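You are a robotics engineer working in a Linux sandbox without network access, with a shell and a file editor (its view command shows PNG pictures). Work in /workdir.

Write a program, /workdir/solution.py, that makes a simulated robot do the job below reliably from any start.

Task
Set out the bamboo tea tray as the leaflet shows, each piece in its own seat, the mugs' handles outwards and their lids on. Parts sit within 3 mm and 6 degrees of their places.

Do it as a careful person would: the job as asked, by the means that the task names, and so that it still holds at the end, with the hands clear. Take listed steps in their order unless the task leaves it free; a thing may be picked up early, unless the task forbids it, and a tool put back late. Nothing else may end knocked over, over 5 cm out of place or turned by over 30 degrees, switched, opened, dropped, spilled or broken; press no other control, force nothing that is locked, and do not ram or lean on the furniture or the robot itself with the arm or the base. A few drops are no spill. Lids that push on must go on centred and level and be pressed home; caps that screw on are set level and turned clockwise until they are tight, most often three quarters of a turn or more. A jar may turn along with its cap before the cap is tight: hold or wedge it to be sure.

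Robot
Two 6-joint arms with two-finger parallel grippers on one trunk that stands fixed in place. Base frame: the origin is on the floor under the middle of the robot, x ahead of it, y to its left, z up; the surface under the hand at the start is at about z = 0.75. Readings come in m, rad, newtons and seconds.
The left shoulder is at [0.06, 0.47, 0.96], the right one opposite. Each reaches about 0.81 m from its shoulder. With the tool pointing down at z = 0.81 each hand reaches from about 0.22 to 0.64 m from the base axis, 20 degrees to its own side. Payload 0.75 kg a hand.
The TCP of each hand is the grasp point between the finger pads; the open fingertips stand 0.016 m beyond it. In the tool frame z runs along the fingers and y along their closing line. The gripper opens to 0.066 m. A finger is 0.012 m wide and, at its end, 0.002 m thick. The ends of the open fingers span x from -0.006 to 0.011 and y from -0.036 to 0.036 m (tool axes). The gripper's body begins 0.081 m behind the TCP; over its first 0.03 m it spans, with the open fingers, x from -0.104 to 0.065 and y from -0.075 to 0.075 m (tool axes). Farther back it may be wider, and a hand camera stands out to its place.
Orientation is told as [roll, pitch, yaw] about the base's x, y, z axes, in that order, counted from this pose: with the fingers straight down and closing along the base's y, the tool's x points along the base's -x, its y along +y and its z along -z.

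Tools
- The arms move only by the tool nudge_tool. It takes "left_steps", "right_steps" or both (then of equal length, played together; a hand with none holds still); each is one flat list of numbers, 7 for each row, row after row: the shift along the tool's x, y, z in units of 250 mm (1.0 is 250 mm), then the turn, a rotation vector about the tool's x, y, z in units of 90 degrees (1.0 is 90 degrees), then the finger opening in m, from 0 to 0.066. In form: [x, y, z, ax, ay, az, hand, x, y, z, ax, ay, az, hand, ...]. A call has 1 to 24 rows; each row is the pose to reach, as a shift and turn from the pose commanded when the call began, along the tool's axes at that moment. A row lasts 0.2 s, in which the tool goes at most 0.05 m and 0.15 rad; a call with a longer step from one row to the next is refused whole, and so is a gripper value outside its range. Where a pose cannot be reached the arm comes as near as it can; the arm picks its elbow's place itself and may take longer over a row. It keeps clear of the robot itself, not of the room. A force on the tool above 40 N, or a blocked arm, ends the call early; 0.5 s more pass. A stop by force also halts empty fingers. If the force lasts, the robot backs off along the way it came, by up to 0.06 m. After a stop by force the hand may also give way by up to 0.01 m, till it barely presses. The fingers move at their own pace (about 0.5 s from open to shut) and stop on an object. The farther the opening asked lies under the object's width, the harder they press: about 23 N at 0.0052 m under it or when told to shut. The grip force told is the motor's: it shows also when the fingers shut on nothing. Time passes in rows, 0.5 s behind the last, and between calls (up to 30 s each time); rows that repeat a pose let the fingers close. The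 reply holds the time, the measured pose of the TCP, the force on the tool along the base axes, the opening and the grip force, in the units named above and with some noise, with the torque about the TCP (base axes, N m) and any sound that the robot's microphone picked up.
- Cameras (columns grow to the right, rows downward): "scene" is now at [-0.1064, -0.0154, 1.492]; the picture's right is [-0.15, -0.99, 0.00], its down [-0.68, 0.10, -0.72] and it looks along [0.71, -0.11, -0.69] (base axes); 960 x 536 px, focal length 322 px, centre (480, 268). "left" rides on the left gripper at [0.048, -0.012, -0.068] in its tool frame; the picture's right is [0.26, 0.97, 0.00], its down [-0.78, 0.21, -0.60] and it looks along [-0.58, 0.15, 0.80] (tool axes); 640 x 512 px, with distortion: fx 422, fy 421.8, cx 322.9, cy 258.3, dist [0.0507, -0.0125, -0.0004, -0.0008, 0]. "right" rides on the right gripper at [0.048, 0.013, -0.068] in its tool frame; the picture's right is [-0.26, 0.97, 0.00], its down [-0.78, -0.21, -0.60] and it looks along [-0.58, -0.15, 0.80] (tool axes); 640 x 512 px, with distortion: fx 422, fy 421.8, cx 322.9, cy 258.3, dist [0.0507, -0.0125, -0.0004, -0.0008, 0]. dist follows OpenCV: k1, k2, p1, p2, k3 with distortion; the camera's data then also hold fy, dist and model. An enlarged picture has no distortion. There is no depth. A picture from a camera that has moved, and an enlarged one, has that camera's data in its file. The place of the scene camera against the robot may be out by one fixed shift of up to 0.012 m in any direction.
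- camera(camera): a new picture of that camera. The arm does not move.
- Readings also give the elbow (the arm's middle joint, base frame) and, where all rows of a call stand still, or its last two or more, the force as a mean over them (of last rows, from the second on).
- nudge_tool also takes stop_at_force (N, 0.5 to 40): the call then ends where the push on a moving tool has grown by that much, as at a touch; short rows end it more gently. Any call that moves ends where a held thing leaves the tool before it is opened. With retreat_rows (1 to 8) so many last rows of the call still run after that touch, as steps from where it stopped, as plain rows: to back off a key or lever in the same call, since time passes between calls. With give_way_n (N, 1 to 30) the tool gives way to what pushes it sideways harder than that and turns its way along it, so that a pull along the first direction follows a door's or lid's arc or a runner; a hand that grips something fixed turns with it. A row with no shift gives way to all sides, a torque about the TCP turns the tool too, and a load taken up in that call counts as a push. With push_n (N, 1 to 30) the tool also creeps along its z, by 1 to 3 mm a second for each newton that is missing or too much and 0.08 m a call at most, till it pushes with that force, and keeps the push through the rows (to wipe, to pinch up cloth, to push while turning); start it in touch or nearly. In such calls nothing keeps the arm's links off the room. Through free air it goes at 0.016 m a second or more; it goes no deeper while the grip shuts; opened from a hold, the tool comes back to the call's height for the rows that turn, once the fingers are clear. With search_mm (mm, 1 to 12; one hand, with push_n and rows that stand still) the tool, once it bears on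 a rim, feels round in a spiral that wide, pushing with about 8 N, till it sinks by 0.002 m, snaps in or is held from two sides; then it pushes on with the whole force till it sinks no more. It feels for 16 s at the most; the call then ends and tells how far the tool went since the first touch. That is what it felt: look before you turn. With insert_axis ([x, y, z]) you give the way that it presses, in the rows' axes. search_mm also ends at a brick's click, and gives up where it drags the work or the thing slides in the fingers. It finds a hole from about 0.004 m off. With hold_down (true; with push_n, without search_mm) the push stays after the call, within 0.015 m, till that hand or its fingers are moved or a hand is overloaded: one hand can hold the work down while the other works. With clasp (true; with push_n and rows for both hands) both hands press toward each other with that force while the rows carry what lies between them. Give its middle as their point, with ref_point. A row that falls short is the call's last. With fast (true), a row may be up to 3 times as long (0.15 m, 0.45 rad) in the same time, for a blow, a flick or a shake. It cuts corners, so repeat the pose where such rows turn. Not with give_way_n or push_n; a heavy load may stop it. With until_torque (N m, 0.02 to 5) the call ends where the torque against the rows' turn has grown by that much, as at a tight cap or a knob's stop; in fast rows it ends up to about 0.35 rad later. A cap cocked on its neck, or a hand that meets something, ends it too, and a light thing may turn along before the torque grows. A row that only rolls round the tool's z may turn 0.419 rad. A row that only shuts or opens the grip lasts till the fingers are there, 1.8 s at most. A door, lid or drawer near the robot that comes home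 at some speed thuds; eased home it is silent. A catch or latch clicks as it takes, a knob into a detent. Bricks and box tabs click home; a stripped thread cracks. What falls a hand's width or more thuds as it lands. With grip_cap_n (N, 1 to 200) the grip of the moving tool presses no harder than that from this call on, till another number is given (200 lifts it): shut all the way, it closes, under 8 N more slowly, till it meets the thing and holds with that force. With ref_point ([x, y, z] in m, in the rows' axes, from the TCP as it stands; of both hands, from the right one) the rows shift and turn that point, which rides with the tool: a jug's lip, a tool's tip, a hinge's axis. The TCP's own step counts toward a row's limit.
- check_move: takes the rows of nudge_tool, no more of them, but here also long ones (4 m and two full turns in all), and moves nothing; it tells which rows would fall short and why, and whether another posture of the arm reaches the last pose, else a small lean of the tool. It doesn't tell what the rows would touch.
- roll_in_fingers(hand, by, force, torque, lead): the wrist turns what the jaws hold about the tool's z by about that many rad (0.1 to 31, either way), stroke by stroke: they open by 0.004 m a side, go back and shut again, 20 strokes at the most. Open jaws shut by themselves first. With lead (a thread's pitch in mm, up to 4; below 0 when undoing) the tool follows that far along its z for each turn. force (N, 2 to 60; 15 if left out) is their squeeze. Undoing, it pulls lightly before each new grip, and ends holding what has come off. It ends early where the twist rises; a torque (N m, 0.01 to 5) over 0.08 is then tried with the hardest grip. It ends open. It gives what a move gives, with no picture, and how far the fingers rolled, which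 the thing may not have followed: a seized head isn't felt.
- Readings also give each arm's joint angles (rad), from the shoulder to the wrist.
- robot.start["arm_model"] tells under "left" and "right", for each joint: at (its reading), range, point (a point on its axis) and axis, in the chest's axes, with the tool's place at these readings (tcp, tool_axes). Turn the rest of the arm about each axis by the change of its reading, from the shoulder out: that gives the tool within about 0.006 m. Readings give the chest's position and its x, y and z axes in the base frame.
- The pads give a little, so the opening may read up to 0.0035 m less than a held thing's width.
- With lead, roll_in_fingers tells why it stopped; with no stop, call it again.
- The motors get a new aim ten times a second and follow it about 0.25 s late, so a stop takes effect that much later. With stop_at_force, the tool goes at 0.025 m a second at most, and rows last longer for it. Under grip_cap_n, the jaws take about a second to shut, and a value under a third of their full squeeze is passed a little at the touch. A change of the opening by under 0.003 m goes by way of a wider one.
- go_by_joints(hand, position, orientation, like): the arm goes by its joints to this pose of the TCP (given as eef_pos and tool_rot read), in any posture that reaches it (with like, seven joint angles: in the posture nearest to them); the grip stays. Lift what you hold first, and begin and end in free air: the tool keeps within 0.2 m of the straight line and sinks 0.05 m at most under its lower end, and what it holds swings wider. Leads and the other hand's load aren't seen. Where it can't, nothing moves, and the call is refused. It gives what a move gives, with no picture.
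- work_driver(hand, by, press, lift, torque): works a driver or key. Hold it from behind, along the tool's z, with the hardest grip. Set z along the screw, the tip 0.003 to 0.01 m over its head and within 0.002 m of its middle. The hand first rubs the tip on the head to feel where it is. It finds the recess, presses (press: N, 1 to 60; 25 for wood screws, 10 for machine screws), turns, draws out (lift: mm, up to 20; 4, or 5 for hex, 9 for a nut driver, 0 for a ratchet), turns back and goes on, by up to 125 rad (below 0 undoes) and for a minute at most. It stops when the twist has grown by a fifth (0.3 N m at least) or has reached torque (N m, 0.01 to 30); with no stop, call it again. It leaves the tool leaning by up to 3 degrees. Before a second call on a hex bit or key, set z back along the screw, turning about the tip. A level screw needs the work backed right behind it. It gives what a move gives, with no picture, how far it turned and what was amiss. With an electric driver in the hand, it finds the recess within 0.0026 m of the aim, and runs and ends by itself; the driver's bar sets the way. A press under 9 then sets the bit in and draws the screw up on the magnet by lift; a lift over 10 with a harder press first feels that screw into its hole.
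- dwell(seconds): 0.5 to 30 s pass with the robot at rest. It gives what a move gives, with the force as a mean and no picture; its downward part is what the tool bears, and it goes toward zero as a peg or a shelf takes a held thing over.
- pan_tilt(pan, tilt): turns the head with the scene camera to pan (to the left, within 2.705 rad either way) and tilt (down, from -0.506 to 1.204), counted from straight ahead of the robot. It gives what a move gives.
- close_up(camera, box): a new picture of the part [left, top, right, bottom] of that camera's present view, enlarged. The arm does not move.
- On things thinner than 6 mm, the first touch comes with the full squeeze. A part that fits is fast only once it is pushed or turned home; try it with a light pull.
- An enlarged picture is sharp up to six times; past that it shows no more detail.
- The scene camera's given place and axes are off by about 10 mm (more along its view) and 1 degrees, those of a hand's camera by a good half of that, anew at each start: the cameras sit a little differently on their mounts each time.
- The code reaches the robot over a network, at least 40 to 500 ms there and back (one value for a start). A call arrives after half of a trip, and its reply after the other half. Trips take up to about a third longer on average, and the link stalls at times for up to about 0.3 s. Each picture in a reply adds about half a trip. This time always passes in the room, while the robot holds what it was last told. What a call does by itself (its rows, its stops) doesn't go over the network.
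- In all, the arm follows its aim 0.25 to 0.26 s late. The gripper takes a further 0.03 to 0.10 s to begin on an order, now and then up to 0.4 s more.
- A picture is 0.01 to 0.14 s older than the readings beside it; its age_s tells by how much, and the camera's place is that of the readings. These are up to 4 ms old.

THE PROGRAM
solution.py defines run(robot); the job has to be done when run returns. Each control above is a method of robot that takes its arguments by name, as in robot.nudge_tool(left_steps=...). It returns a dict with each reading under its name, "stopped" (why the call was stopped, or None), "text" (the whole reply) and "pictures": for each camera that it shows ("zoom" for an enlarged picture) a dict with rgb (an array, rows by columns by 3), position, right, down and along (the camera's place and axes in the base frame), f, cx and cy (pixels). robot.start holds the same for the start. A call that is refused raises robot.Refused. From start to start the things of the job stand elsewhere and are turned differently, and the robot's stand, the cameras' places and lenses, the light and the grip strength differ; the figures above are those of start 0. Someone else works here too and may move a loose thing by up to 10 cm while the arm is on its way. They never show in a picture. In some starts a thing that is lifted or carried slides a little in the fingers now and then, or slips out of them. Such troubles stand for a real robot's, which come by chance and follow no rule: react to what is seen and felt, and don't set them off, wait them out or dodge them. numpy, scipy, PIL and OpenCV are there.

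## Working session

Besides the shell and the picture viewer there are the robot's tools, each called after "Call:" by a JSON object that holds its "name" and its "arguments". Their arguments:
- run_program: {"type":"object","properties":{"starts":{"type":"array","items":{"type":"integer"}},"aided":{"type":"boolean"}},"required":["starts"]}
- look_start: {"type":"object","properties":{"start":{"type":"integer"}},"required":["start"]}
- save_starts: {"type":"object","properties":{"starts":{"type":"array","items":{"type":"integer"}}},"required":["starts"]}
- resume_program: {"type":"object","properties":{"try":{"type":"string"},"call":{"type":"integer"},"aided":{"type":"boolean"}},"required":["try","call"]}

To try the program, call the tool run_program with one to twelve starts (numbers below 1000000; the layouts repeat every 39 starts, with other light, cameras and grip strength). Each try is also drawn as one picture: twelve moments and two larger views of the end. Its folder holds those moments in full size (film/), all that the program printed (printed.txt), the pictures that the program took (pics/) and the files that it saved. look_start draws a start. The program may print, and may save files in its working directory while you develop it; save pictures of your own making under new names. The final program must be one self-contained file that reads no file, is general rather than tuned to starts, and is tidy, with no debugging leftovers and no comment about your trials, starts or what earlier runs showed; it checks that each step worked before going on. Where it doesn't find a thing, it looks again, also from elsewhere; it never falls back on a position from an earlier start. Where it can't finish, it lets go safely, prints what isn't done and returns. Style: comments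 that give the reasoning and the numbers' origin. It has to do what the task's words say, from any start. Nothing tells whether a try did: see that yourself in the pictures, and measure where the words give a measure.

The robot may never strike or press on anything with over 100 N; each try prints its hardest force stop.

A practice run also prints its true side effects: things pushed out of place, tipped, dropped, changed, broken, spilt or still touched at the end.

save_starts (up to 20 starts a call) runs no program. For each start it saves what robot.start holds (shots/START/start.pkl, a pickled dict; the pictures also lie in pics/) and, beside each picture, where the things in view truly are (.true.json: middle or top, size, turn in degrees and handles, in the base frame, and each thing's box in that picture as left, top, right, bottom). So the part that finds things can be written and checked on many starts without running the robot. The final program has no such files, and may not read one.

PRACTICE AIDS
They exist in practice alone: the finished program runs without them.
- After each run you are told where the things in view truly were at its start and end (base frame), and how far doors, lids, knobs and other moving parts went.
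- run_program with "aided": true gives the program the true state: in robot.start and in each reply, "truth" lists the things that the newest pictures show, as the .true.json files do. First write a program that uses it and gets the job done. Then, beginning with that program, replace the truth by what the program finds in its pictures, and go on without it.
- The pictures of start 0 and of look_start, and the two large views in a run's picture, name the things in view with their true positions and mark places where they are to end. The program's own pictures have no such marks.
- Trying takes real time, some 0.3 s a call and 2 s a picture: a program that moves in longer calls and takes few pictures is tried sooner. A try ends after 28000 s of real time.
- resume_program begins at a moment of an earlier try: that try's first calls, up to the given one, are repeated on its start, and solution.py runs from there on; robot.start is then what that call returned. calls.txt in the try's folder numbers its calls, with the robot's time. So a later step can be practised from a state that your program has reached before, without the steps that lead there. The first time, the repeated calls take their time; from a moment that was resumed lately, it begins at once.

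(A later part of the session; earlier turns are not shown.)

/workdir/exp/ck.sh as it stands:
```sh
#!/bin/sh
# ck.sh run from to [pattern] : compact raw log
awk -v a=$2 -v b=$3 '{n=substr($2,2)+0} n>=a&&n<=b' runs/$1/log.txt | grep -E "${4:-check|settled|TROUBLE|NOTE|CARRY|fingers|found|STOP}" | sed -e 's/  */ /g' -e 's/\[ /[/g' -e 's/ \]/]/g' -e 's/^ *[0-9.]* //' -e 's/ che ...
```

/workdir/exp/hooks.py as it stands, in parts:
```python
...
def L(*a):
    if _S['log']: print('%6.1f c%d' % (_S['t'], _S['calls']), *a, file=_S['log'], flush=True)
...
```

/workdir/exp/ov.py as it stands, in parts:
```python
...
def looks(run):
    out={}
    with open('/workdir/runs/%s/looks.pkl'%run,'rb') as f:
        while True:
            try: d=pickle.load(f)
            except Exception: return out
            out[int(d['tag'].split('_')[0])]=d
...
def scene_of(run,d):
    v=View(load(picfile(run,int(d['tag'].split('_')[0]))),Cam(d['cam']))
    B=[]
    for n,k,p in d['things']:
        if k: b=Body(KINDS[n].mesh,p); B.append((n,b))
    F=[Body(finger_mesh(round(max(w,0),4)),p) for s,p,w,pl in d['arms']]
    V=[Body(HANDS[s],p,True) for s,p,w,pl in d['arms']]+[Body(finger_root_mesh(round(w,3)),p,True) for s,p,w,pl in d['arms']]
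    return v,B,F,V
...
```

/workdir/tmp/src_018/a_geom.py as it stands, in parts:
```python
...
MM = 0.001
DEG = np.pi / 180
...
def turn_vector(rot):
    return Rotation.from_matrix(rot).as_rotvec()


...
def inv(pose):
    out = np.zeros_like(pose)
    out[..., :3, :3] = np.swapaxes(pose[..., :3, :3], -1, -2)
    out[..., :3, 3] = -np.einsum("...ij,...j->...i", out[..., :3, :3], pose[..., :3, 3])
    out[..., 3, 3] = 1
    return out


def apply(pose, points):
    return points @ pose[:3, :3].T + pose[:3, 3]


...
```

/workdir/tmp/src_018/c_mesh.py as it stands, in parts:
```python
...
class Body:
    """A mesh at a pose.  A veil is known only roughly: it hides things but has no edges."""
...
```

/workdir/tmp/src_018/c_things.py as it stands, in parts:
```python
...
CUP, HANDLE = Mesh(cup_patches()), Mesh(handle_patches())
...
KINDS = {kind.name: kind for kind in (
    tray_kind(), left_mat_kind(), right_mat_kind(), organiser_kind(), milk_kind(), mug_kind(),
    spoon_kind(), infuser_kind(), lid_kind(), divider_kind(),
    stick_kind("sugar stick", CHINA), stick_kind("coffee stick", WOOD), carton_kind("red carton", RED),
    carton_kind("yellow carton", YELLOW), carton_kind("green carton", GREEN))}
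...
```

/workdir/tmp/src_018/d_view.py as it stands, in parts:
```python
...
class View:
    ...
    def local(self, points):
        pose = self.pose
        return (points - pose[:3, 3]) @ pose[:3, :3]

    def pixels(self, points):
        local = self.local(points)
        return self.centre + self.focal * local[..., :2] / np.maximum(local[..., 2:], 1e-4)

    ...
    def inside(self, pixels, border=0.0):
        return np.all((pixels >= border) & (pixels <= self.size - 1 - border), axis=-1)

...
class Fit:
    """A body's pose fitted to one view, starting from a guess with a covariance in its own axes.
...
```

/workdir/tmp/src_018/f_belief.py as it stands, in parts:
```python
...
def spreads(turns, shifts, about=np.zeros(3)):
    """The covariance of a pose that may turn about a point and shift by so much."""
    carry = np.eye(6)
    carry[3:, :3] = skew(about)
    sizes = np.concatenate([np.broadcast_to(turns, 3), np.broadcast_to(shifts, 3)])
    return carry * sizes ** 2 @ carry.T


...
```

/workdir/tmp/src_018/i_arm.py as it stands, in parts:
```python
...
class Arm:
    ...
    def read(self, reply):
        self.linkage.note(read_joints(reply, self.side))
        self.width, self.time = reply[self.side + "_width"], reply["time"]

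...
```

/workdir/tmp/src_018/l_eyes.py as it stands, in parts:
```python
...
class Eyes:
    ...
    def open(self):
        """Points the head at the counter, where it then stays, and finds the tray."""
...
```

```bash
cd /workdir && cat > tmp/h.py <<'E'
import sys; _a=sys.argv; __name__='x'
exec(open('/workdir/exp/ov.py').read())
np.set_printoptions(precision=1,suppress=True,linewidth=200)
run=_a[1]; L=looks(run); which=int(_a[4]) 
for n in sorted(L):
    if not int(_a[2])<=n<=int(_a[3]): continue
    d=L[n]; v,B,F,V=scene_of(run,d); m=[b for nm,b in B if nm=='mug'][which]; tray=d['things'][0][2]
    mid=apply(m.pose,KINDS['mug'].mesh.middle); z=v.local(mid)[2]
    if z<0 or v.focal*10*MM<8*z or not v.inside(v.pixels(mid[None]))[0]: continue
    others=[b for nm,b in B if b is not m]+F+V+[Body(CUP,m.pose)]
    prior=spreads(np.array([0.3,0.3,6])*DEG,0.4*MM,45*MM*Z)
    f=Fit(v,HANDLE,m.pose,prior,others)
    if f.count<35: continue
    t=np.degrees(turn_vector((inv(m.pose)@f.pose)[:3,:3])[2]); cov=np.linalg.inv(np.linalg.inv(prior)+f.info)
    print(d['tag'],'yaw %.1f'%np.degrees(np.arctan2(*(inv(tray)@m.pose)[[1,0],0])),'turn %.1f sd %.1f pres %.2f cnt %.2f'%(t,np.degrees(np.sqrt(cov[2,2])),f.presence,f.count/f.total))
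E
python3 tmp/h.py 018_start28 905 1140 1 | awk 'NR%2==1' | head -50; sed -n '/^class Fit/,$p' src/d_view.py
```

```text
1024_zoom yaw 86.2 turn -0.4 sd 0.3 pres 0.93 cnt 0.73
1028_zoom yaw 86.0 turn -0.2 sd 0.3 pres 0.94 cnt 0.73
1033_left yaw 85.9 turn -0.3 sd 0.3 pres 0.81 cnt 0.49
1039_left yaw 85.8 turn -0.4 sd 0.2 pres 0.88 cnt 0.54
1045_left yaw 86.0 turn -0.3 sd 0.2 pres 0.90 cnt 0.58
1051_zoom yaw 85.9 turn -0.0 sd 0.3 pres 0.93 cnt 0.73
1100_zoom yaw 86.0 turn -0.3 sd 0.3 pres 0.92 cnt 0.73
1104_zoom yaw 86.0 turn -0.2 sd 0.3 pres 0.90 cnt 0.73
1111_left yaw 86.5 turn -0.1 sd 0.2 pres 0.83 cnt 0.52
1132_left yaw 86.2 turn 0.2 sd 0.3 pres 0.71 cnt 0.67
1138_zoom yaw 86.2 turn -0.1 sd 0.4 pres 0.90 cnt 0.74
class Fit:
    """A body's pose fitted to one view, starting from a guess with a covariance in its own axes.

    support: the share of its visible edges that the picture confirms, with the right colours.
    presence: the same, or in any colours less the 0.12 that these gain by chance, if that is more.
    info, pull: curvature and slope of the picture's likelihood at the fitted pose.
    """

    FEWEST = 14  # edge points; fewer say nothing about a body

    def __init__(self, view, mesh, pose, prior, others):
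        self.pose, self.support, self.presence = pose, 0.0, 0.0
        self.offset, self.info = np.zeros(6), np.zeros((6, 6))
        stiffness = np.linalg.inv(prior)
        doubt = prior
        for attempt in range(5):
            edges = Edges(view, Body(mesh, self.pose), others)
            self.count, self.total = len(edges), edges.total
            if self.count < self.FEWEST:
                self.support = 0.0
                return
            own = twist_map(self.pose)
            slopes = edges.gradients(edges.normals) @ own
            step = np.zeros(6)
            if attempt == 0:
                step, doubt = self.slide(edges, own, prior)
            step = self.settle(edges, slopes, step, doubt, stiffness)
            self.offset += step
            self.pose = self.pose @ small_pose(step)
            moved = np.abs(slopes @ step).max()
            if moved < 1.5:
                break
            doubt = prior * min(1.0, (0.3 * moved) ** 2 / np.sum(slopes @ prior * slopes, axis=1).mean())
        self.pull = stiffness @ self.offset
        self.presence = max(self.support, edges.outlined(slopes @ step).mean() - 0.12)

    def score(self):
        """Confirmed edge points less a charge for all, so that hiding some gains nothing."""
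        return (self.presence - 0.3) * self.count / max(self.total, 1)

    def evidence(self):
        """How much of the picture a found thing explains; most things stand upright."""
        return (self.merit - 0.35) * self.count / max(self.total / 500, 1) * (1.3 if self.pose[2, 2] > 0.85 else 1.0)

    @staticmethod
    def slide(edges, own, prior):
        """Where the guess is vague, first finds the shift of the whole outline."""
        across = np.array([edges.gradients(np.tile(way, (len(edges), 1))).mean(axis=0)
                           for way in np.eye(2)]) @ own
        spread = across @ prior @ across.T
        if np.diag(spread).max() < 2.5 ** 2:
            return np.zeros(6), prior
        shift, pitch = edges.best_shift(spread)
        gain = prior @ across.T @ np.linalg.inv(spread + pitch ** 2 * np.eye(2))
        return gain @ shift, prior - gain @ across @ prior

    def settle(self, edges, slopes, step, doubt, stiffness):
        """Pairs points with steps in colour, ever more narrowly, and solves for the pose."""
        own = twist_map(self.pose)
        shifts = np.column_stack([edges.gradients(np.tile(way, (len(edges), 1))) @ own @ step
                                  for way in np.eye(2)])
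        spread = np.sqrt(np.sum(slopes @ doubt * slopes, axis=1))
        edges.search(shifts, int(min(2.5 * np.percentile(spread + 0.8 * edges.tolerance, 85), 24)))
        # Errors of model and blur run alike along an edge: some 60 points count, to half a pixel.
        worth = min(1.0, 60 / len(edges)) / (0.5 * edges.tolerance) ** 2
        for narrowing in 0.65 ** np.arange(8):
            width = np.hypot(narrowing * spread, 0.7 * edges.tolerance)
            offsets, trust = edges.matches(slopes @ step, width)
            weighted = slopes.T * trust * worth * (0.7 * edges.tolerance / width)
            self.info = weighted @ slopes
            step = np.linalg.solve(self.info + stiffness, weighted @ offsets - stiffness @ self.offset)
        self.confirmed, self.pixels = edges.confirmed(slopes @ step), edges.pixels + shifts
        self.support = self.confirmed.mean()
        return step
```

```bash
cd /workdir && sh exp/ck.sh 018_start26 298 440 "settled|STROKE|NOTE|CARRY" | sed -e 's/STROKE coffee stick//' -e 's/ wrist.*//' | cut -c1-100 | head -44; sh exp/ck.sh 018_start26 330 440 "check" | cut -c1-100 | awk 'NR%4==0'
```

```text
c298 CARRY coffee stick [355. -339.2 800.9] tilt 0 seat [95. 145.7 17.] right cost 5.4 w12 pad[0. 0.
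c348 S [-0.1 -0.1 0. -0.2 -0.5 26.3]
c351  goal 19.0 got 20.2 [0.2 -0.3 0. 2.6 -0.6 20.2] bend 1.24
c354  goal 9.2 got 20.7 [-0.7 1.2 -0. 4.7 -3.1 20.7] bend 1.25
c362 S [-0. -0.2 -0. 0.8 -1.4 27.]
c365  goal 19.0 got 19.7 [-0.2 -0.2 -0. 2.2 -0.9 19.7] bend 1.28
c368  goal 8.7 got 19.5 [-0.4 0.1 0. 5.3 -2.9 19.5] bend 1.29
c374 S [-0.2 -0.1 -0. 0.3 0.4 25.8]
c377  goal 19.0 got 19.6 [-0.1 0.1 0. 1.3 -0.8 19.6] bend 1.30
c380  goal 8.6 got 19.1 [0. -0.3 0. 5. -2.3 19.1] bend 1.31
c389 S [-0.2 -0.1 0. 0.8 -1.4 27.4]
c392  goal 19.0 got 19.3 [0.1 -0.1 0. 1.4 -0.4 19.3] bend 1.33
c395  goal 8.3 got 19.1 [-0.6 0.7 -0. 3.6 -2.6 19.1] bend 1.33
c403 S [0.1 0.1 -0. -0.6 0.4 25.8]
c406  goal 19.0 got 20.4 [-0.2 -0.2 0. 2.3 -0.4 20.4] bend 1.35
c409  goal 9.4 got 18.6 [-0.5 0.1 0. 3.3 -2.3 18.6] bend 1.35
c416 S [-0.1 -0. 0. 0.9 0.8 25.6]
c419  goal 19.0 got 19.9 [-0.4 0.1 -0. 1.7 -0.1 19.9] bend 1.36
c422  goal 8.9 got 19.5 [-0.4 -0.1 -0. 4.8 -2.1 19.4] bend 1.36
c431 S [-0.1 0.1 0. 0.1 0.1 26.2]
c434  goal 19.0 got 22.4 [-0.1 -0.2 0. 2.4 -1.8 22.4] bend 1.35
c439 S [-0. -0.2 -0. -1.1 0.7 26.8]
c354 T 0.91 h[-3. 0.1 -1.8 2.3 -0. -1.1] s[-0.7 1.2 -0. 4.7 -3.1 20.7] 
c372 T 0.93 h[-4.2 0.4 -2.4 2.7 -0.1 -2.] s[-0.5 -0.4 0. 3.4 -2.1 30.] 
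c392 T 0.97 h[-4.9 1.1 -2.9 2.5 -0.3 -2.2] s[0.1 -0.1 0. 1.4 -0.4 19.3] 
c409 T 0.95 h[-5. 4.1 -2.9 2.4 -0.4 -2.2] s[-0.5 0.1 0. 3.3 -2.3 18.6] 
c427 T 0.95 h[-0.5 9.9 -0.3 -0.1 0.3 2.] s[-5.2 2.2 -0. -1.3 -7.3 33.1] 
```

```bash
cd /workdir && sed -n '/^class View/,/^class Sight/p' src/d_view.py | head -90; sed -n '/^TRAY_TOP/,/^def /p' src/c_things.py | head -30; grep -n "def tray_kind\|def tray" -A22 src/c_things.py | head -40; cat src/a_geom.py | head -45
```

```text
class View:
    """An undistorted picture, and the camera whose estimated pose goes with it."""

    def __init__(self, picture, camera):
        self.camera = camera
        self.focal = float(picture["f"])
        self.centre = np.array([picture["cx"], picture["cy"]], float)
        rgb = np.ascontiguousarray(picture["rgb"])
        self.size = np.array(rgb.shape[1::-1])
        if picture.get("dist") is not None:
            lens = np.array([[self.focal, 0, self.centre[0]],
                             [0, picture.get("fy", self.focal), self.centre[1]], [0, 0, 1]])
            ideal = lens.copy()
            ideal[1, 1] = self.focal
            maps = cv2.initUndistortRectifyMap(lens, np.array(picture["dist"], float), None, ideal,
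                                               rgb.shape[1::-1], cv2.CV_32FC2)
            rgb = cv2.remap(rgb, *maps, cv2.INTER_LINEAR, borderMode=cv2.BORDER_REPLICATE)
        else:
            self.centre -= 0.5  # told from the picture's corner; used from the first pixel's middle
        self.rgb = rgb
        self.soft = cv2.GaussianBlur(rgb.astype(np.float32), (0, 0), 0.7)

    @property
    def pose(self):
        return self.camera.pose

    def local(self, points):
        pose = self.pose
        return (points - pose[:3, 3]) @ pose[:3, :3]

    def pixels(self, points):
        local = self.local(points)
        return self.centre + self.focal * local[..., :2] / np.maximum(local[..., 2:], 1e-4)

    def rays(self, pixels):
        """The directions through pixels in the camera's axes, of depth one."""
        flat = (pixels - self.centre) / self.focal
        return np.concatenate([flat, np.ones(flat.shape[:-1] + (1,))], axis=-1)

    def on_level(self, pixels, z):
        rays = self.rays(np.asarray(pixels, float)) @ self.pose[:3, :3].T
        return self.pose[:3, 3] + rays * (z - self.pose[2, 3]) / rays[..., 2:]

    def inside(self, pixels, border=0.0):
        return np.all((pixels >= border) & (pixels <= self.size - 1 - border), axis=-1)

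    def box_about(self, point, focal):
        """The part of the picture about a point that, enlarged, has that focal length."""
        half = self.size / 2 * self.focal / focal
        middle = np.clip(self.pixels(point) + 0.5, half, self.size - half)
        return [round(float(edge)) for edge in (*middle - half, *middle + half)]

    def sample(self, pixels, image=None):
        """Colours at an (n, m, 2) array of places."""
        return cv2.remap(self.soft if image is None else image, pixels.astype(np.float32), None,
                         cv2.INTER_LINEAR, borderMode=cv2.BORDER_REPLICATE)


class Sight:
TRAY_TOP, BLOCK_TOP, MAT_TOP = 16, 40, 8
STICK_HOLES = [(x, y) for x in (95, 45) for y in (107.7, 145.7)]
MILK_POCKETS = [(90, -128.3), (32, -128.3)]
MUG_POCKETS = [(-62, 96), (-62, -96)]
ORGANISER_POCKET = (75, -3.8)
SPOON_GROOVES = (24, -24)
DIVIDER_GROOVES = (25, -25)
RACK_HOLES = [(-114.5, y) for y in (75, 25, -25, -75)]
DIVIDER_SLOTS = [(-34.5, 90), (-34.5, 40)]


def dimmed(colour):
89:def tray_kind():
90-    groove = np.array([(-114, -8.3), (-32, -8.3), (-32, -15.2), (14, -15.2),
91-                       (14, 15.2), (-32, 15.2), (-32, 8.3), (-114, 8.3)])
92-    pockets = ([(circle(x, y, 34), 8) for x, y in MUG_POCKETS]
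93-               + [(circle(x, y, 16.4, 28), 6) for x, y in MILK_POCKETS]
94-               + [(groove + [0, y], 11) for y in SPOON_GROOVES]
95-               + [(oblong(*ORGANISER_POCKET, 44, 156), 6)])
96-    patches = slab(oblong(0, 0, 240, 340, 12), 0, TRAY_TOP, BAMBOO, pockets, 19.3)
97-    patches += slab(oblong(70, 127, 84, 70, 4), TRAY_TOP, BLOCK_TOP, BAMBOO,
98-                    [(circle(x, y, 6.8, 20), TRAY_TOP + 1) for x, y in STICK_HOLES], 19.3)
99-    return Kind("tray", patches, [box((-120, -170, 0), (120, 170, TRAY_TOP)),
100-                                  box((28, 92, 0), (112, 162, BLOCK_TOP))], [BAMBOO])
101-
102-
103-def left_mat_kind():
104-    patches = slab(oblong(0, 0, 340, 234.5, 10), 0, MAT_TOP, FELT, step=500)
105-    solids = [box((-170, -117, 0), (170, 117, MAT_TOP))]
106-    for x, length in ((123, 28), (24.5, 20), (-37.5, 28), (-136, 20)):  # rests for the spoons
107-        patches += slab(oblong(x, 0, length, 23, 1), MAT_TOP, 14, FELT, step=500)
108-        solids.append(box((x - length / 2, -11.5, 0), (x + length / 2, 11.5, 14)))
109-    return Kind("left mat", patches, solids, [FELT])
110-
111-
import collections
import contextlib
import copy
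import functools
import itertools

import cv2
import numpy as np
from scipy.spatial import Delaunay
from scipy.spatial.transform import Rotation

MM = 0.001
DEG = np.pi / 180
X, Y, Z = np.eye(3)
TABLE_Z = 0.75
SIDES = ("left", "right")


# --------------------------------------------------------------------------
# Rigid motions.  A pose is a 4x4 matrix; a twist is (turn, shift) in the base
# frame, so that a point p moves by turn x p + shift.
# --------------------------------------------------------------------------

def turn(vector):
    return cv2.Rodrigues(np.asarray(vector, float))[0]


def turn_vector(rot):
    return Rotation.from_matrix(rot).as_rotvec()


def turn_angle(a, b):
    """The angle between the orientations of two poses."""
    return float(np.arccos(np.clip((np.sum(a[:3, :3] * b[:3, :3]) - 1) / 2, -1, 1)))


def pose_of(rot=None, pos=None):
    pose = np.eye(4)
    if rot is not None:
        pose[:3, :3] = rot
    if pos is not None:
        pose[:3, 3] = pos
    return pose
```

```bash
cd /workdir && wc -l src/*.py && cat src/o_job.py
```

```text
   108 src/a_geom.py
   161 src/c_mesh.py
   270 src/c_things.py
   376 src/d_view.py
    81 src/e_kin.py
   214 src/f_belief.py
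   211 src/g_search.py
   335 src/h_scene.py
   238 src/i_arm.py
   204 src/j_grips.py
   312 src/k_route.py
    84 src/l_eyes.py
   182 src/m_moves.py
   250 src/n_carry.py
   316 src/o_job.py
  3342 total


# --------------------------------------------------------------------------
# The job.
# --------------------------------------------------------------------------

def leaflet(tray):
    """The seats in the leaflet's order.  Within its steps those come first that others would bar."""
    organiser = Seat("organiser", tray, (*ORGANISER_POCKET, 6), 10, 0.6)
    sticks = [Seat("coffee stick" if x > 70 else "sugar stick", tray, (x, y, 17), 23, 0.7, (0, 8))
              for x, y in STICK_HOLES]
    dividers = [Seat("divider", organiser, (-0.3, y, 4), 36, 0.4, (0, 8, 16)) for y in DIVIDER_GROOVES]
    milk = [Seat("milk", tray, (x, y, 6), 10, 0.9) for x, y in MILK_POCKETS]
    cartons = [Seat(colour + " carton", organiser, (0, y, 4), 52, 0.7, (0, 8, 15, 22))
               for colour, y in (("red", 50), ("yellow", 0), ("green", -50))]
    spoons = [Seat("spoon", tray, (-50, y, 11), 8, 0.9) for y in SPOON_GROOVES]
    mugs = [Seat("mug", tray, (x, y, 8), 8, 0.9) for x, y in MUG_POCKETS[::-1]]
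    infusers = [Seat("infuser", mug, (0, 0, 33), 52, 1.5) for mug in mugs]
    lids = [Seat("lid", infuser, (0, 0, 59), 5, 0.6) for infuser in infusers]
    return [[organiser], sticks, dividers, milk, cartons, spoons, mugs, infusers, lids]


class Job:
    TRIES = 18  # for each seat; a route with relays takes up to three, and a search counts as much
    TIME = 8000  # seconds, some four times what the job takes
    PULL = 42 * MM  # of the 50 mm by which a thing may end out of place

    def __init__(self, robot):
        self.scene, self.rng = Scene(), np.random.default_rng(0)
        self.arms = self.scene.arms = [Arm(robot, self.scene.belief, side) for side in SIDES]
        self.eyes, self.moves = Eyes(robot, self.scene), Moves(robot, self.scene, self.rng)
        self.steps = leaflet(self.scene.tray)
        self.seats = [seat for step in self.steps for seat in step]
        self.tries = collections.Counter()

    def attempt(self, action, *args):
        """Does something, and tells whether that went without trouble."""
        try:
            action(*args)
        except Rethink:
            pass
        except Trouble:
            self.recover()
            return False
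        return True

    def begin(self):
        for arm in self.arms:
            self.moves.resync(arm)
        self.eyes.open()
        self.eyes.survey()
        for arm in self.arms:
            self.attempt(self.moves.calibrate, arm)
        self.scene.home = self.scene.tray.pose[:3, 3].copy()  # the hands have told where it truly is
        self.recover()
        for _ in range(3):
            self.attempt(self.draw_tray_nearer)

    def draw_tray_nearer(self):
        """Beyond x = 0.48 the tray's far seats are at the very end of the arms' reach.

        It is pinched by the rib between the spoons' grooves.  A piece that lies before it is
        touched so low that it slides along.
        """
        tray, home = self.scene.tray, self.scene.home
        pull = min(self.PULL - np.linalg.norm((home - tray.pose[:3, 3])[:2]), tray.pose[0, 3] - 0.44)
        if home[0] < 0.47 or pull < 8 * MM:
            return
        grips, terrain = grips_of(tray.kind), Terrain(self.scene)
        tools = tray.pose @ grips.poses
        costs = np.array([effort(side, tools, 40 * MM) + effort(side, shifted(tools, -pull * X), 40 * MM)
                          + terrain.crowding(side, tools, grips.openings[0]) for side in SIDES])
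        if not np.isfinite(costs.min()):
            return
        side, grip = np.unravel_index(np.argmin(costs), costs.shape)
        arm = self.arms[side]
        self.moves.make_way_for(arm, tray.middle)
        arm.opening = grips.openings[grip]
        self.moves.travel(arm, shifted(tools[grip], 40 * MM * Z))
        if not self.eyes.glance():
            raise Trouble("something has been moved")
        self.eyes.check(arm, tray)
        arm.glide([shifted(tray.pose @ grips.poses[grip], 12 * MM * Z)], Arm.APPROACH)
        self.eyes.check(arm, tray)
        tool = tray.pose @ grips.poses[grip]
        arm.reach_in(shifted(tool, 10 * MM * Z), tool)
        arm.set_fingers(0)
        if arm.width > grips.widths[grip] - 6 * MM:
            start = arm.pose
            arm.glide([shifted(start, -pull * X)], Arm.CREEP, free=False)
            # The tray's friction holds the hand back by some millimetres; they are asked for once more.
            behind = np.clip(pull + (arm.pose - start)[0, 3], 0, 8 * MM)
            arm.glide([shifted(start, -(pull + 0.7 * behind) * X)], Arm.CREEP, free=False)
            tray.local = shifted(tray.local, (arm.pose - start)[:3, 3] * [1, 1, 0])
            tray.loosen(tray.nudge(5.0))
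        arm.let_go(grips.openings[grip])
        arm.glide([shifted(arm.pose, 30 * MM * Z)], Arm.APPROACH)
        self.eyes.check(arm, tray)
        self.recover()

    def review(self):
        """Notes which seats are filled.  A mug can still be turned, till it carries something."""
        for seat in self.seats:
            piece = seat.piece
            loaded = any(other.piece for other in self.seats if other.base is seat)
            if not (piece and piece.lodged and seat.carrier() and (piece.name != "mug" or loaded)):
                seat.piece = next(filter(seat.holds, self.scene.pieces), None)
                if piece:
                    piece.lodged = False
            if seat.piece:
                seat.lodge()

    def loose(self, kind):
        seated = [seat.piece for seat in self.seats]
        return [piece for piece in self.scene.pieces if piece.kind is kind and piece not in seated]

    def next_route(self, seats):
        """The cheapest route of a loose piece to the first of some seats that has one."""
        held = [arm.held for arm in self.arms if arm.held]
        for seat in seats:
            routes = [Route(self.scene, piece, seat, self.rng) for piece in self.loose(seat.kind)
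                      if piece.known and (piece in held if held else piece.merit >= SURE and not piece.toppled)]
            legs = [(route, leg) for route in routes for leg in [route.first_leg()] if leg]
            if legs:
                return min(legs, key=lambda pair: pair[1].cost)
        return None

    def clearing_route(self, seats):
        """The route aside of a piece that bars another's way; that of a later step may leave its seat."""
        scene = self.scene
        kept = [seat.piece for seat in self.seats[:self.seats.index(seats[-1])]]
        for seat, piece in ((seat, piece) for seat in seats for piece in self.loose(seat.kind) if piece.known):
            ends = np.array([piece.middle, seat.pose()[:3, 3]])
            gaps = {other: distances(other.kind.solids, apply(inv(other.pose), ends)).min()
                    for other in scene.pieces
                    if other.known and other is not piece and other not in kept and not other.kind.is_slim}
            near = sorted((other for other in gaps if gaps[other] < 0.13), key=gaps.get)
            if not near or not Route(scene, piece, seat, self.rng, near).first_leg():
                continue
            for other in near[::-1]:  # those stay that do no harm
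                fewer = [each for each in near if each is not other]
                if fewer and Route(scene, piece, seat, self.rng, fewer).first_leg():
                    near = fewer
            found = self.route_aside(sorted(near, key=lambda each: -each.middle[2]), piece.middle)
            if found:
                return found
        return None

    def uncovering_route(self, seats):
        """The route aside of a piece that may hide one that no look has found; tall and far ones hide most."""
        if all(piece.known for seat in seats for piece in self.loose(seat.kind)):
            return None
        shadows = {piece: (piece.middle[2] - TABLE_Z) * piece.kind.girth * piece.middle[0]
                   for piece in self.scene.pieces
                   if piece.known and not (piece.handled or piece.lodged or piece.kind.is_slim)}
        return self.route_aside(sorted(shadows, key=shadows.get, reverse=True))

    def route_aside(self, pieces, point=None):
        """The route of the first of some pieces that can be taken away from a point, or from where it is."""
        for piece in pieces:
            route = Route(self.scene, piece, Aside(piece.middle if point is None else point), self.rng)
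            leg = route.first_leg()
            if leg:
                return route, leg
        return None

    def set_down(self, arm):
        """Lowers what a hand holds onto a low and roomy spot near it, just as it hangs, and lets go."""
        count, terrain, hand = 1500, Terrain(self.scene, [arm.held]), hand_points(arm.side, round(arm.width, 2))
        skin = apply(inv(arm.pose) @ arm.held.pose, arm.held.kind.skin)
        shifts = self.rng.normal(0, 0.14, (count, 3)) * [1, 1, 0]
        tools = shifted(np.tile(arm.pose, (count, 1, 1)), shifts)
        tools[:, :3, :3] = about(2, self.rng.uniform(-0.6, 0.6, count)) @ arm.pose[:3, :3]
        room = terrain.headroom(tools, np.vstack([skin, hand[::4]]))
        tools[:, 2, 3] -= room[:, 2] - 2 * MM
        fall = spread_over(tools, skin)[..., 2].min(axis=1) - TABLE_Z
        cost = (effort(arm.side, tools, 40 * MM) + 5 * np.linalg.norm(shifts, axis=1) + fall / (4 * MM)
                + 2 * (room[:, 4] < room[:, 2] - 3 * MM) + 10 * self.scene.brink(tools[:, :3, 3]))
        cost[~self.scene.open_ground.ravel()[terrain.cells(tools[:, :3, 3])]] = np.inf
        if not np.isfinite(cost.min()):
            return
        tool = tools[np.argmin(cost)]
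        self.moves.make_way_for(arm, tool[:3, 3])
        self.moves.travel(arm, shifted(tool, 30 * MM * Z))
        # It may not hang as thought, so the hand goes down till it is held up, by some 10 N at most.
        for _ in range(14):
            goal = shifted(arm.pose, -8 * MM * Z)
            if terrain.headroom(goal[None], hand)[0, 2] < 0:
                break
            arm.glide([goal], 1.5 * Arm.CREEP, free=False)
            if arm.miss(goal)[2] < -4.5 * MM:
                break
        self.release(arm)

    @staticmethod
    def release(arm):
        if arm.held:
            arm.held.forget()
        arm.let_go(arm.width + 2 * FINGER_GAP)

    def back_off(self, arm):
        """Lifts a hand clear of the deepest seat, and parks it unless it still holds a piece."""
        if arm.has_lost_it() or not arm.held and not arm.opening:
            self.release(arm)
        if not self.moves.is_parked(arm):
            arm.move(hoisted(arm, arm.pose, min(arm.pose[2, 3] + 0.06, 0.92)), Arm.APPROACH, free=False)
        if not arm.held:
            return self.moves.park(arm)
        arm.held.loosen(arm.held.nudge(3.0))
        with contextlib.suppress(arm.robot.Refused):
            arm.jump(arm.joints - [0, 0.03, 0, 0, 0, 0])
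        if self.eyes.check(arm, arm.held) is False:
            self.set_down(arm)
            self.moves.park(arm)

    def recover(self):
        """After trouble: backs both hands off and looks at everything anew."""
        for arm in sorted(self.arms, key=lambda arm: bool(arm.held)):
            for _ in range(3):
                with contextlib.suppress(Trouble):
                    self.back_off(arm)
                    break
        self.eyes.survey()

    def empty_hands(self):
        for arm in self.arms:
            if arm.held:
                self.attempt(self.set_down, arm)
        self.recover()

    def work(self):
        """Fills the seats in the leaflet's order, as far as they can be filled."""
        while max(arm.time for arm in self.arms) < self.TIME:
            self.review()
            wanted = [[seat for seat in step
                       if not seat.piece and seat.carrier() and self.tries[seat] < self.TRIES]
                      for step in self.steps]
            seats = next(filter(None, wanted), None)
            if not seats:
                return
            empty = not any(arm.held for arm in self.arms)
            if empty and any(seat.carrier().misses > 1 for seat in seats):
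                self.tries.update(seats)
                if self.attempt(self.inspect) and not all(seat.carrier() for seat in seats):
                    continue
            found = self.next_route(seats)
            if not found and empty and self.tries[seats[0]] >= 3:  # not before a look from close by
                found = self.clearing_route(seats) or self.uncovering_route(seats)
            if not found:
                self.tries.update(3 * seats)
                self.empty_hands()
                self.attempt(self.moves.hunt, [piece for seat in seats for piece in self.loose(seat.kind)])
                continue
            route, leg = found
            self.tries[route.seat if route.seat in seats else seats[0]] += 1
            for seat in self.seats:
                if seat.piece is route.piece:
                    seat.piece = None
            if not self.attempt(Carry(self.moves, self.eyes, route).run, leg):
                route.piece.tried_grips.append(leg.grip)
                if route.holder:  # twice in trouble with the same hold
                    self.empty_hands()
            elif route.seat not in seats:
                self.recover()

    def inspect(self):
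        """Looks over the tray from all sides, and gives up the pieces that most looks miss in their seats."""
        votes, filled = collections.Counter(), [seat for seat in self.seats if seat.piece]
        for x, y in ((70, 127), (75, 30), (75, -35), (60, -128), (-62, -96), (-50, 0), (-62, 96)):
            view = self.moves.vantage(apply(self.scene.tray.pose, np.array([x, y, 40]) * MM), self.arms)
            if view:
                for seat in filled:
                    seat.piece.misses = 0
                    seat.piece.loosen(seat.piece.nudge(1.0))
                verdicts = self.scene.observe(view)
                for seat in filled:
                    if verdicts.get(seat.piece) or seat.piece.misses:
                        votes[seat] += 1 if verdicts[seat.piece] and seat.holds(seat.piece) else -1
                        seat.lodge()
        for seat in filled:
            if votes[seat] < -1:
                for piece in self.scene.pieces:
                    if piece.parent is seat.piece:
                        piece.put(piece.pose, piece.nudge(2.0), beside=self.scene.tray)
                seat.piece.forget()
                seat.piece = None
        self.recover()
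        self.review()
        return votes

    def finish(self):
        """Leaves the hands empty and clear, and tells what is not done."""
        if any(arm.held for arm in self.arms):
            self.empty_hands()
        for arm in self.arms:
            if not self.moves.is_parked(arm):
                self.attempt(self.moves.park, arm)
        self.review()
        for seat in self.seats:
            if not seat.piece:
                print(f"Not done: a {seat.kind.name} is not in its seat.")


def run(robot):
    job = Job(robot)
    try:
        job.begin()
    except Trouble as trouble:
        print(f"Nothing is done: {trouble}.")
        return
    for _ in range(3):
        job.work()
        if job.attempt(job.inspect) and all(seat.piece for seat in job.seats):
            break
        job.tries.clear()
    job.finish()
```

```bash
cd /workdir && cat src/n_carry.py
```

```text
# --------------------------------------------------------------------------
# Handling one piece.
# --------------------------------------------------------------------------

class Rethink(Exception):
    """Nothing is amiss, but a closer look has outdated the plan."""


class Carry:
    HOVER = 22 * MM  # over a piece or a rim, before a look has refined the estimate

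    def __init__(self, moves, eyes, route):
        self.moves, self.eyes, self.scene = moves, eyes, eyes.scene
        self.piece, self.seat, self.watcher = route.piece, route.seat, None
        self.inside = False  # whether the piece may be between its seat's walls

    def run(self, leg):
        """Picks the piece up and sets it down; a grip that turns out otherwise gets a new route."""
        if not self.moves.arms[leg.side].held:
            self.pick(leg)
        for _ in range(6):
            try:
                if leg.taker:
                    self.pass_over(leg)
                    leg = leg.taker
                return self.put_down(leg)
            except Rethink:
                leg = Route(self.scene, self.piece, self.seat, self.moves.rng).first_leg()
                if not leg:
                    break
        raise Trouble(f"the {self.piece.name} cannot be set down as it is held")

    def way_out(self, pose, tool, width):
        """The direction in which open fingers leave the piece: out of a hollow, else upward."""
        if width < 7 * MM and self.piece.name in ("mug", "organiser"):
            return pose[:3, 2]
        return unit(Z - tool[2, 1] * tool[:3, 1])

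    def above(self, pose, tool, width):
        """Two tool poses on the way to a grip: clear of the piece's top, and just short of it."""
        near = shifted(tool, 16 * MM * self.way_out(pose, tool, width))
        top = apply(pose, self.piece.kind.skin)[:, 2].max()
        return shifted(near, max(top + self.HOVER - apply(near, PAD)[2], 8 * MM) * Z), near

    def gripped_now(self, leg):
        """The pose in which a leg's grip will hold the piece, by the latest estimate."""
        now = self.piece.kind.aligned(self.piece.pose, leg.origin)
        if np.linalg.norm(now[:3, 3] - leg.origin[:3, 3]) > 8 * MM or turn_angle(now, leg.origin) > 0.2:
            raise Rethink
        return now @ inv(leg.origin) @ leg.gripped

    def close_on(self, arm, leg, pose):
        """Shuts the fingers and checks by their width that they hold the piece."""
        piece = self.piece
        arm.set_fingers(0)
        if not max(leg.width - 6 * MM, 0.2 * MM) < arm.width < leg.width + 3 * MM:
            piece.misses += 1
            raise Trouble(f"the {arm.side} hand missed the {piece.name}")
        arm.held, arm.held_width, arm.linkage.load = piece, arm.width, piece.kind.mass
        piece.handled, piece.toppled = True, False
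        across = arm.pose[:3, 1]  # the pads have centred it between them
        piece.put(shifted(pose, -across * (across @ arm.miss(pose @ leg.grip))),
                  piece.slack(1 * DEG, 0.3 * MM), arm.linkage)
        piece.loosen(piece.nudge(1.6))

    def pick(self, leg):
        arm, piece = self.moves.arms[leg.side], self.piece
        piece.tried_grips.append(leg.grip)
        self.moves.make_way_for(arm, piece.middle)
        arm.opening = leg.first_opening
        self.moves.travel(arm, self.above(leg.gripped, leg.gripped @ leg.grip, leg.width)[0])
        if not self.eyes.glance():
            raise Trouble("something has been moved")
        view = arm.view()
        if self.scene.observe(view).get(piece) is not None and not self.scene.refind(view, piece):
            raise Trouble(f"the {piece.name} is not where it was")
        if self.seat.holds(piece):
            raise Rethink
        pose = self.gripped_now(leg)
        hover, near = self.above(pose, pose @ leg.grip, leg.width)
        arm.glide([hover, near], Arm.APPROACH)
        try:
            if self.eyes.check(arm, piece, closely=False) is False:
                raise Trouble(f"the {piece.name} is not where it was")
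            pose = self.gripped_now(leg)
        except Rethink:
            arm.glide([hover], Arm.APPROACH)
            raise
        tool = pose @ leg.grip
        arm.reach_in(self.above(pose, tool, leg.width)[1], tool)
        fast = self.scene.is_held_fast(piece)
        self.close_on(arm, leg, pose)
        arm.glide([shifted(arm.pose, (36 if fast else 20) * MM * Z)], 2 * Arm.CREEP, free=False)

    def grip_now(self, arm, leg):
        """The tool's pose in the held piece's frame, by the latest estimate."""
        return inv(self.piece.kind.aligned(self.piece.pose, arm.pose @ inv(leg.grip))) @ arm.pose

    def check_grip(self, arm, leg):
        """A route's margins cover a grip that is off by a few degrees and millimetres."""
        if self.eyes.check(arm, self.piece, True, self.watcher) is False:
            raise Trouble(f"the {self.piece.name} is not in the {arm.side} hand as thought")
        grip = self.grip_now(arm, leg)
        if (turn_angle(grip, leg.grip) > 5 * DEG
                or np.linalg.norm(apply(grip, PAD) - apply(leg.grip, PAD)) > 3 * MM):
            tool = self.tool_at(arm, leg, leg.drop)[None]
            if leg.taker or np.isinf(effort(arm.side, tool, self.seat.depth + 15 * MM)
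                                     + Terrain(self.scene, [self.piece]).crowding(arm.side, tool, leg.opening)):
                raise Rethink

    def pass_over(self, leg):
        take = leg.taker
        giver, taker = self.moves.arms[leg.side], self.moves.arms[take.side]
        self.watcher = None
        self.moves.make_way_for(giver, leg.target[:3, 3])
        self.moves.travel(giver, leg.target @ leg.grip)
        self.check_grip(giver, leg)
        giver.glide([leg.target @ self.grip_now(giver, leg)], Arm.APPROACH)
        taker.opening = take.opening
        self.piece.tried_grips.append(take.grip)
        try:
            for back in (0.1, 0.035, 0.015, 0):
                tool = self.gripped_now(take) @ take.grip @ pose_of(pos=-back * Z)
                if back == 0.1:
                    self.moves.travel(taker, tool)
                    continue
                taker.glide([tool], Arm.APPROACH if back else Arm.CREEP * 2)
                giver.view()
                if back:
                    self.eyes.check(taker, self.piece, closely=back > 0.02)
            taker.settle(tool, 1 * MM)
            self.close_on(taker, take, self.gripped_now(take))
        except (Trouble, Rethink):
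            self.withdraw(taker, take)
            raise Rethink from None
        self.withdraw(giver, leg)

    def withdraw(self, arm, leg):
        """Takes one hand away from a piece that the other holds."""
        arm.let_go(leg.opening + 4 * MM)
        if not self.moves.is_parked(arm):
            arm.glide([arm.pose @ pose_of(pos=-0.06 * Z)], Arm.APPROACH)
            self.moves.park(arm)

    def target(self, leg):
        return self.seat.kind.aligned(self.seat.pose(), leg.target) if leg.seated else leg.target

    def tool_at(self, arm, leg, height, aside=0.0):
        """Where the hand has to be for the piece to be so high over its target.

        Between a seat's walls little of it shows, and a turn would lever the seat up.  So
        there a look may shift it by 1.5 mm and turn it by 1.5 degrees at most.
        """
        pose, grip = shifted(self.target(leg), height * Z + aside), self.grip_now(arm, leg)
        if self.inside:
            now = arm.pose @ inv(grip)
            way = pose[:3, 3] - now[:3, 3]
            excess = max(np.linalg.norm(way[:2]) / (1.5 * MM), turn_angle(now, pose) / (1.5 * DEG), 1)
            pose = between(shifted(now, way[2] * Z), pose, 1 / excess)
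        return pose @ grip

    def height(self, leg):
        """How high the piece's foot is over its target; a caught, tilted one counts by its high end."""
        skin = self.piece.kind.skin
        rise = (skin[skin[:, 2] < 0.5 * MM] @ self.piece.pose[2, :3]).max()
        return self.piece.pose[2, 3] - self.target(leg)[2, 3] + max(rise - 1.2 * MM, 0)

    def stroke(self, arm, leg, goal, aside=0.0):
        """Lowers the piece to a height, and looks how far it has come; else the hand's place tells."""
        arm.glide([self.tool_at(arm, leg, goal, aside)], Arm.CREEP, free=False)
        self.inside = self.piece.lodged = True
        self.piece.loosen(self.piece.nudge(0.5))
        self.seat.carrier().loosen(self.seat.carrier().nudge(0.3))
        self.eyes.check(arm, self.piece, False, self.watcher)
        return self.height(leg)

    def descend(self, arm, leg, rim, aside):
        """Lowers the piece past a rim, and on for as long as it follows; returns its height."""
        goal, needed, home = rim - 4 * MM, rim - 2.2 * MM, leg.drop + 2 * MM
        while True:
            height = self.stroke(arm, leg, goal if goal > home else leg.drop, aside)
            if not home < height < needed:
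                break
            goal, needed, aside = height - 11 * MM, height - min(5 * MM, 0.3 * (height - leg.drop)), 0.0
        if home < height < min(home + 2.5 * MM, rim - 1.5 * MM):  # the joints' friction leaves as much
            height = self.stroke(arm, leg, leg.drop - 2 * MM)
        return height

    def insert(self, arm, leg):
        """Lowers the piece into its seat in short strokes, each checked by a look.

        The hand scatters by half a millimetre, about as much as the tightest seats allow.
        A stroke that a rim stops presses with a few newtons only, and is tried anew, aimed against
        the way it drifted.  After the third the aim spirals outward, in case the estimate is off.
        """
        seat, piece = self.seat, self.piece
        rim, height, drift = seat.depth, seat.depth, np.zeros(3)
        for attempt in range(20):
            aside = 0.3 * MM * np.sqrt(max(attempt - 2, 0)) * turn(2.4 * attempt * Z)[0] - drift
            if attempt:
                arm.glide([shifted(arm.pose, max(rim + 6 * MM - height, 0) * Z)], 1.5 * Arm.CREEP, free=False)
                self.inside = piece.lodged = rim < seat.depth
            arm.glide([self.tool_at(arm, leg, rim + 4 * MM, aside)], 1.5 * Arm.CREEP, free=not self.inside)
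            if attempt % 6 == 5:
                self.check_grip(arm, leg)
            else:
                self.eyes.check(arm, piece, attempt % 3 == 0, self.watcher)
            arm.settle(self.tool_at(arm, leg, rim + 3 * MM, aside), seat.slack,
                       apply(inv(arm.pose), piece.pose[:3, 3]), 2 if self.inside else 4)
            height = self.descend(arm, leg, rim, aside)
            if height <= leg.drop + 2 * MM:
                return
            if height > seat.depth - 2.2 * MM:  # it met the rim after 0.6 of the stroke
                strayed = (piece.pose - self.target(leg))[:3, 3] - aside
                drift = (drift + 0.6 * np.clip(strayed * [1, 1, 0], -2.5 * MM, 2.5 * MM)) / 2
            # A piece that is stopped farther down is tried from there, and every third time from the top.
            rim = height if height < seat.depth - 8 * MM and attempt % 3 != 1 else seat.depth
        raise Trouble(f"the {piece.name} does not go into its seat")

    def put_down(self, leg):
        """Lowers the piece into its seat or onto a spot, and draws the open hand clear."""
        arm, piece = self.moves.arms[leg.side], self.piece
        carrier, depth = (self.seat.carrier(), self.seat.depth) if leg.seated else (None, 0.0)
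        self.moves.make_way_for(arm, leg.target[:3, 3])
        self.moves.travel(arm, self.tool_at(arm, leg, depth + self.HOVER))
        self.watcher = None
        if leg.seated:
            lower = piece.kind.skin[piece.kind.skin[:, 2] < 14 * MM]
            self.watcher = self.moves.post_watcher(
                arm, self.tool_at(arm, leg, depth),
                apply(shifted(leg.target, (depth + 2 * MM) * Z), lower[::len(lower) // 16 + 1]))
        self.check_grip(arm, leg)
        if not leg.seated:
            arm.glide([self.tool_at(arm, leg, height) for height in (8 * MM, 0)], Arm.CREEP, free=False)
        elif carrier.misses > 1:
            raise Trouble(f"the {carrier.name} is not where it was")
        else:
            self.insert(arm, leg)
        pose = shifted(piece.pose, (self.target(leg)[2, 3] - piece.pose[2, 3]) * Z)
        arm.let_go(leg.opening)
        piece.put(pose, piece.slack(2 * DEG, np.array([1.2, 1.2, 1.2 + 0.3 * leg.drop / MM]) * MM),
                  carrier, arm.linkage)
        arm.glide(self.above(pose, arm.pose, leg.width)[::-1], Arm.APPROACH, free=False)
        if self.eyes.check(arm, piece, True, self.watcher) is False and not self.moves.look_for(piece):
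            piece.forget()
            raise Trouble(f"the {piece.name} did not stay where it was put")
        if not leg.seated:
            piece.tried_grips.clear()
```

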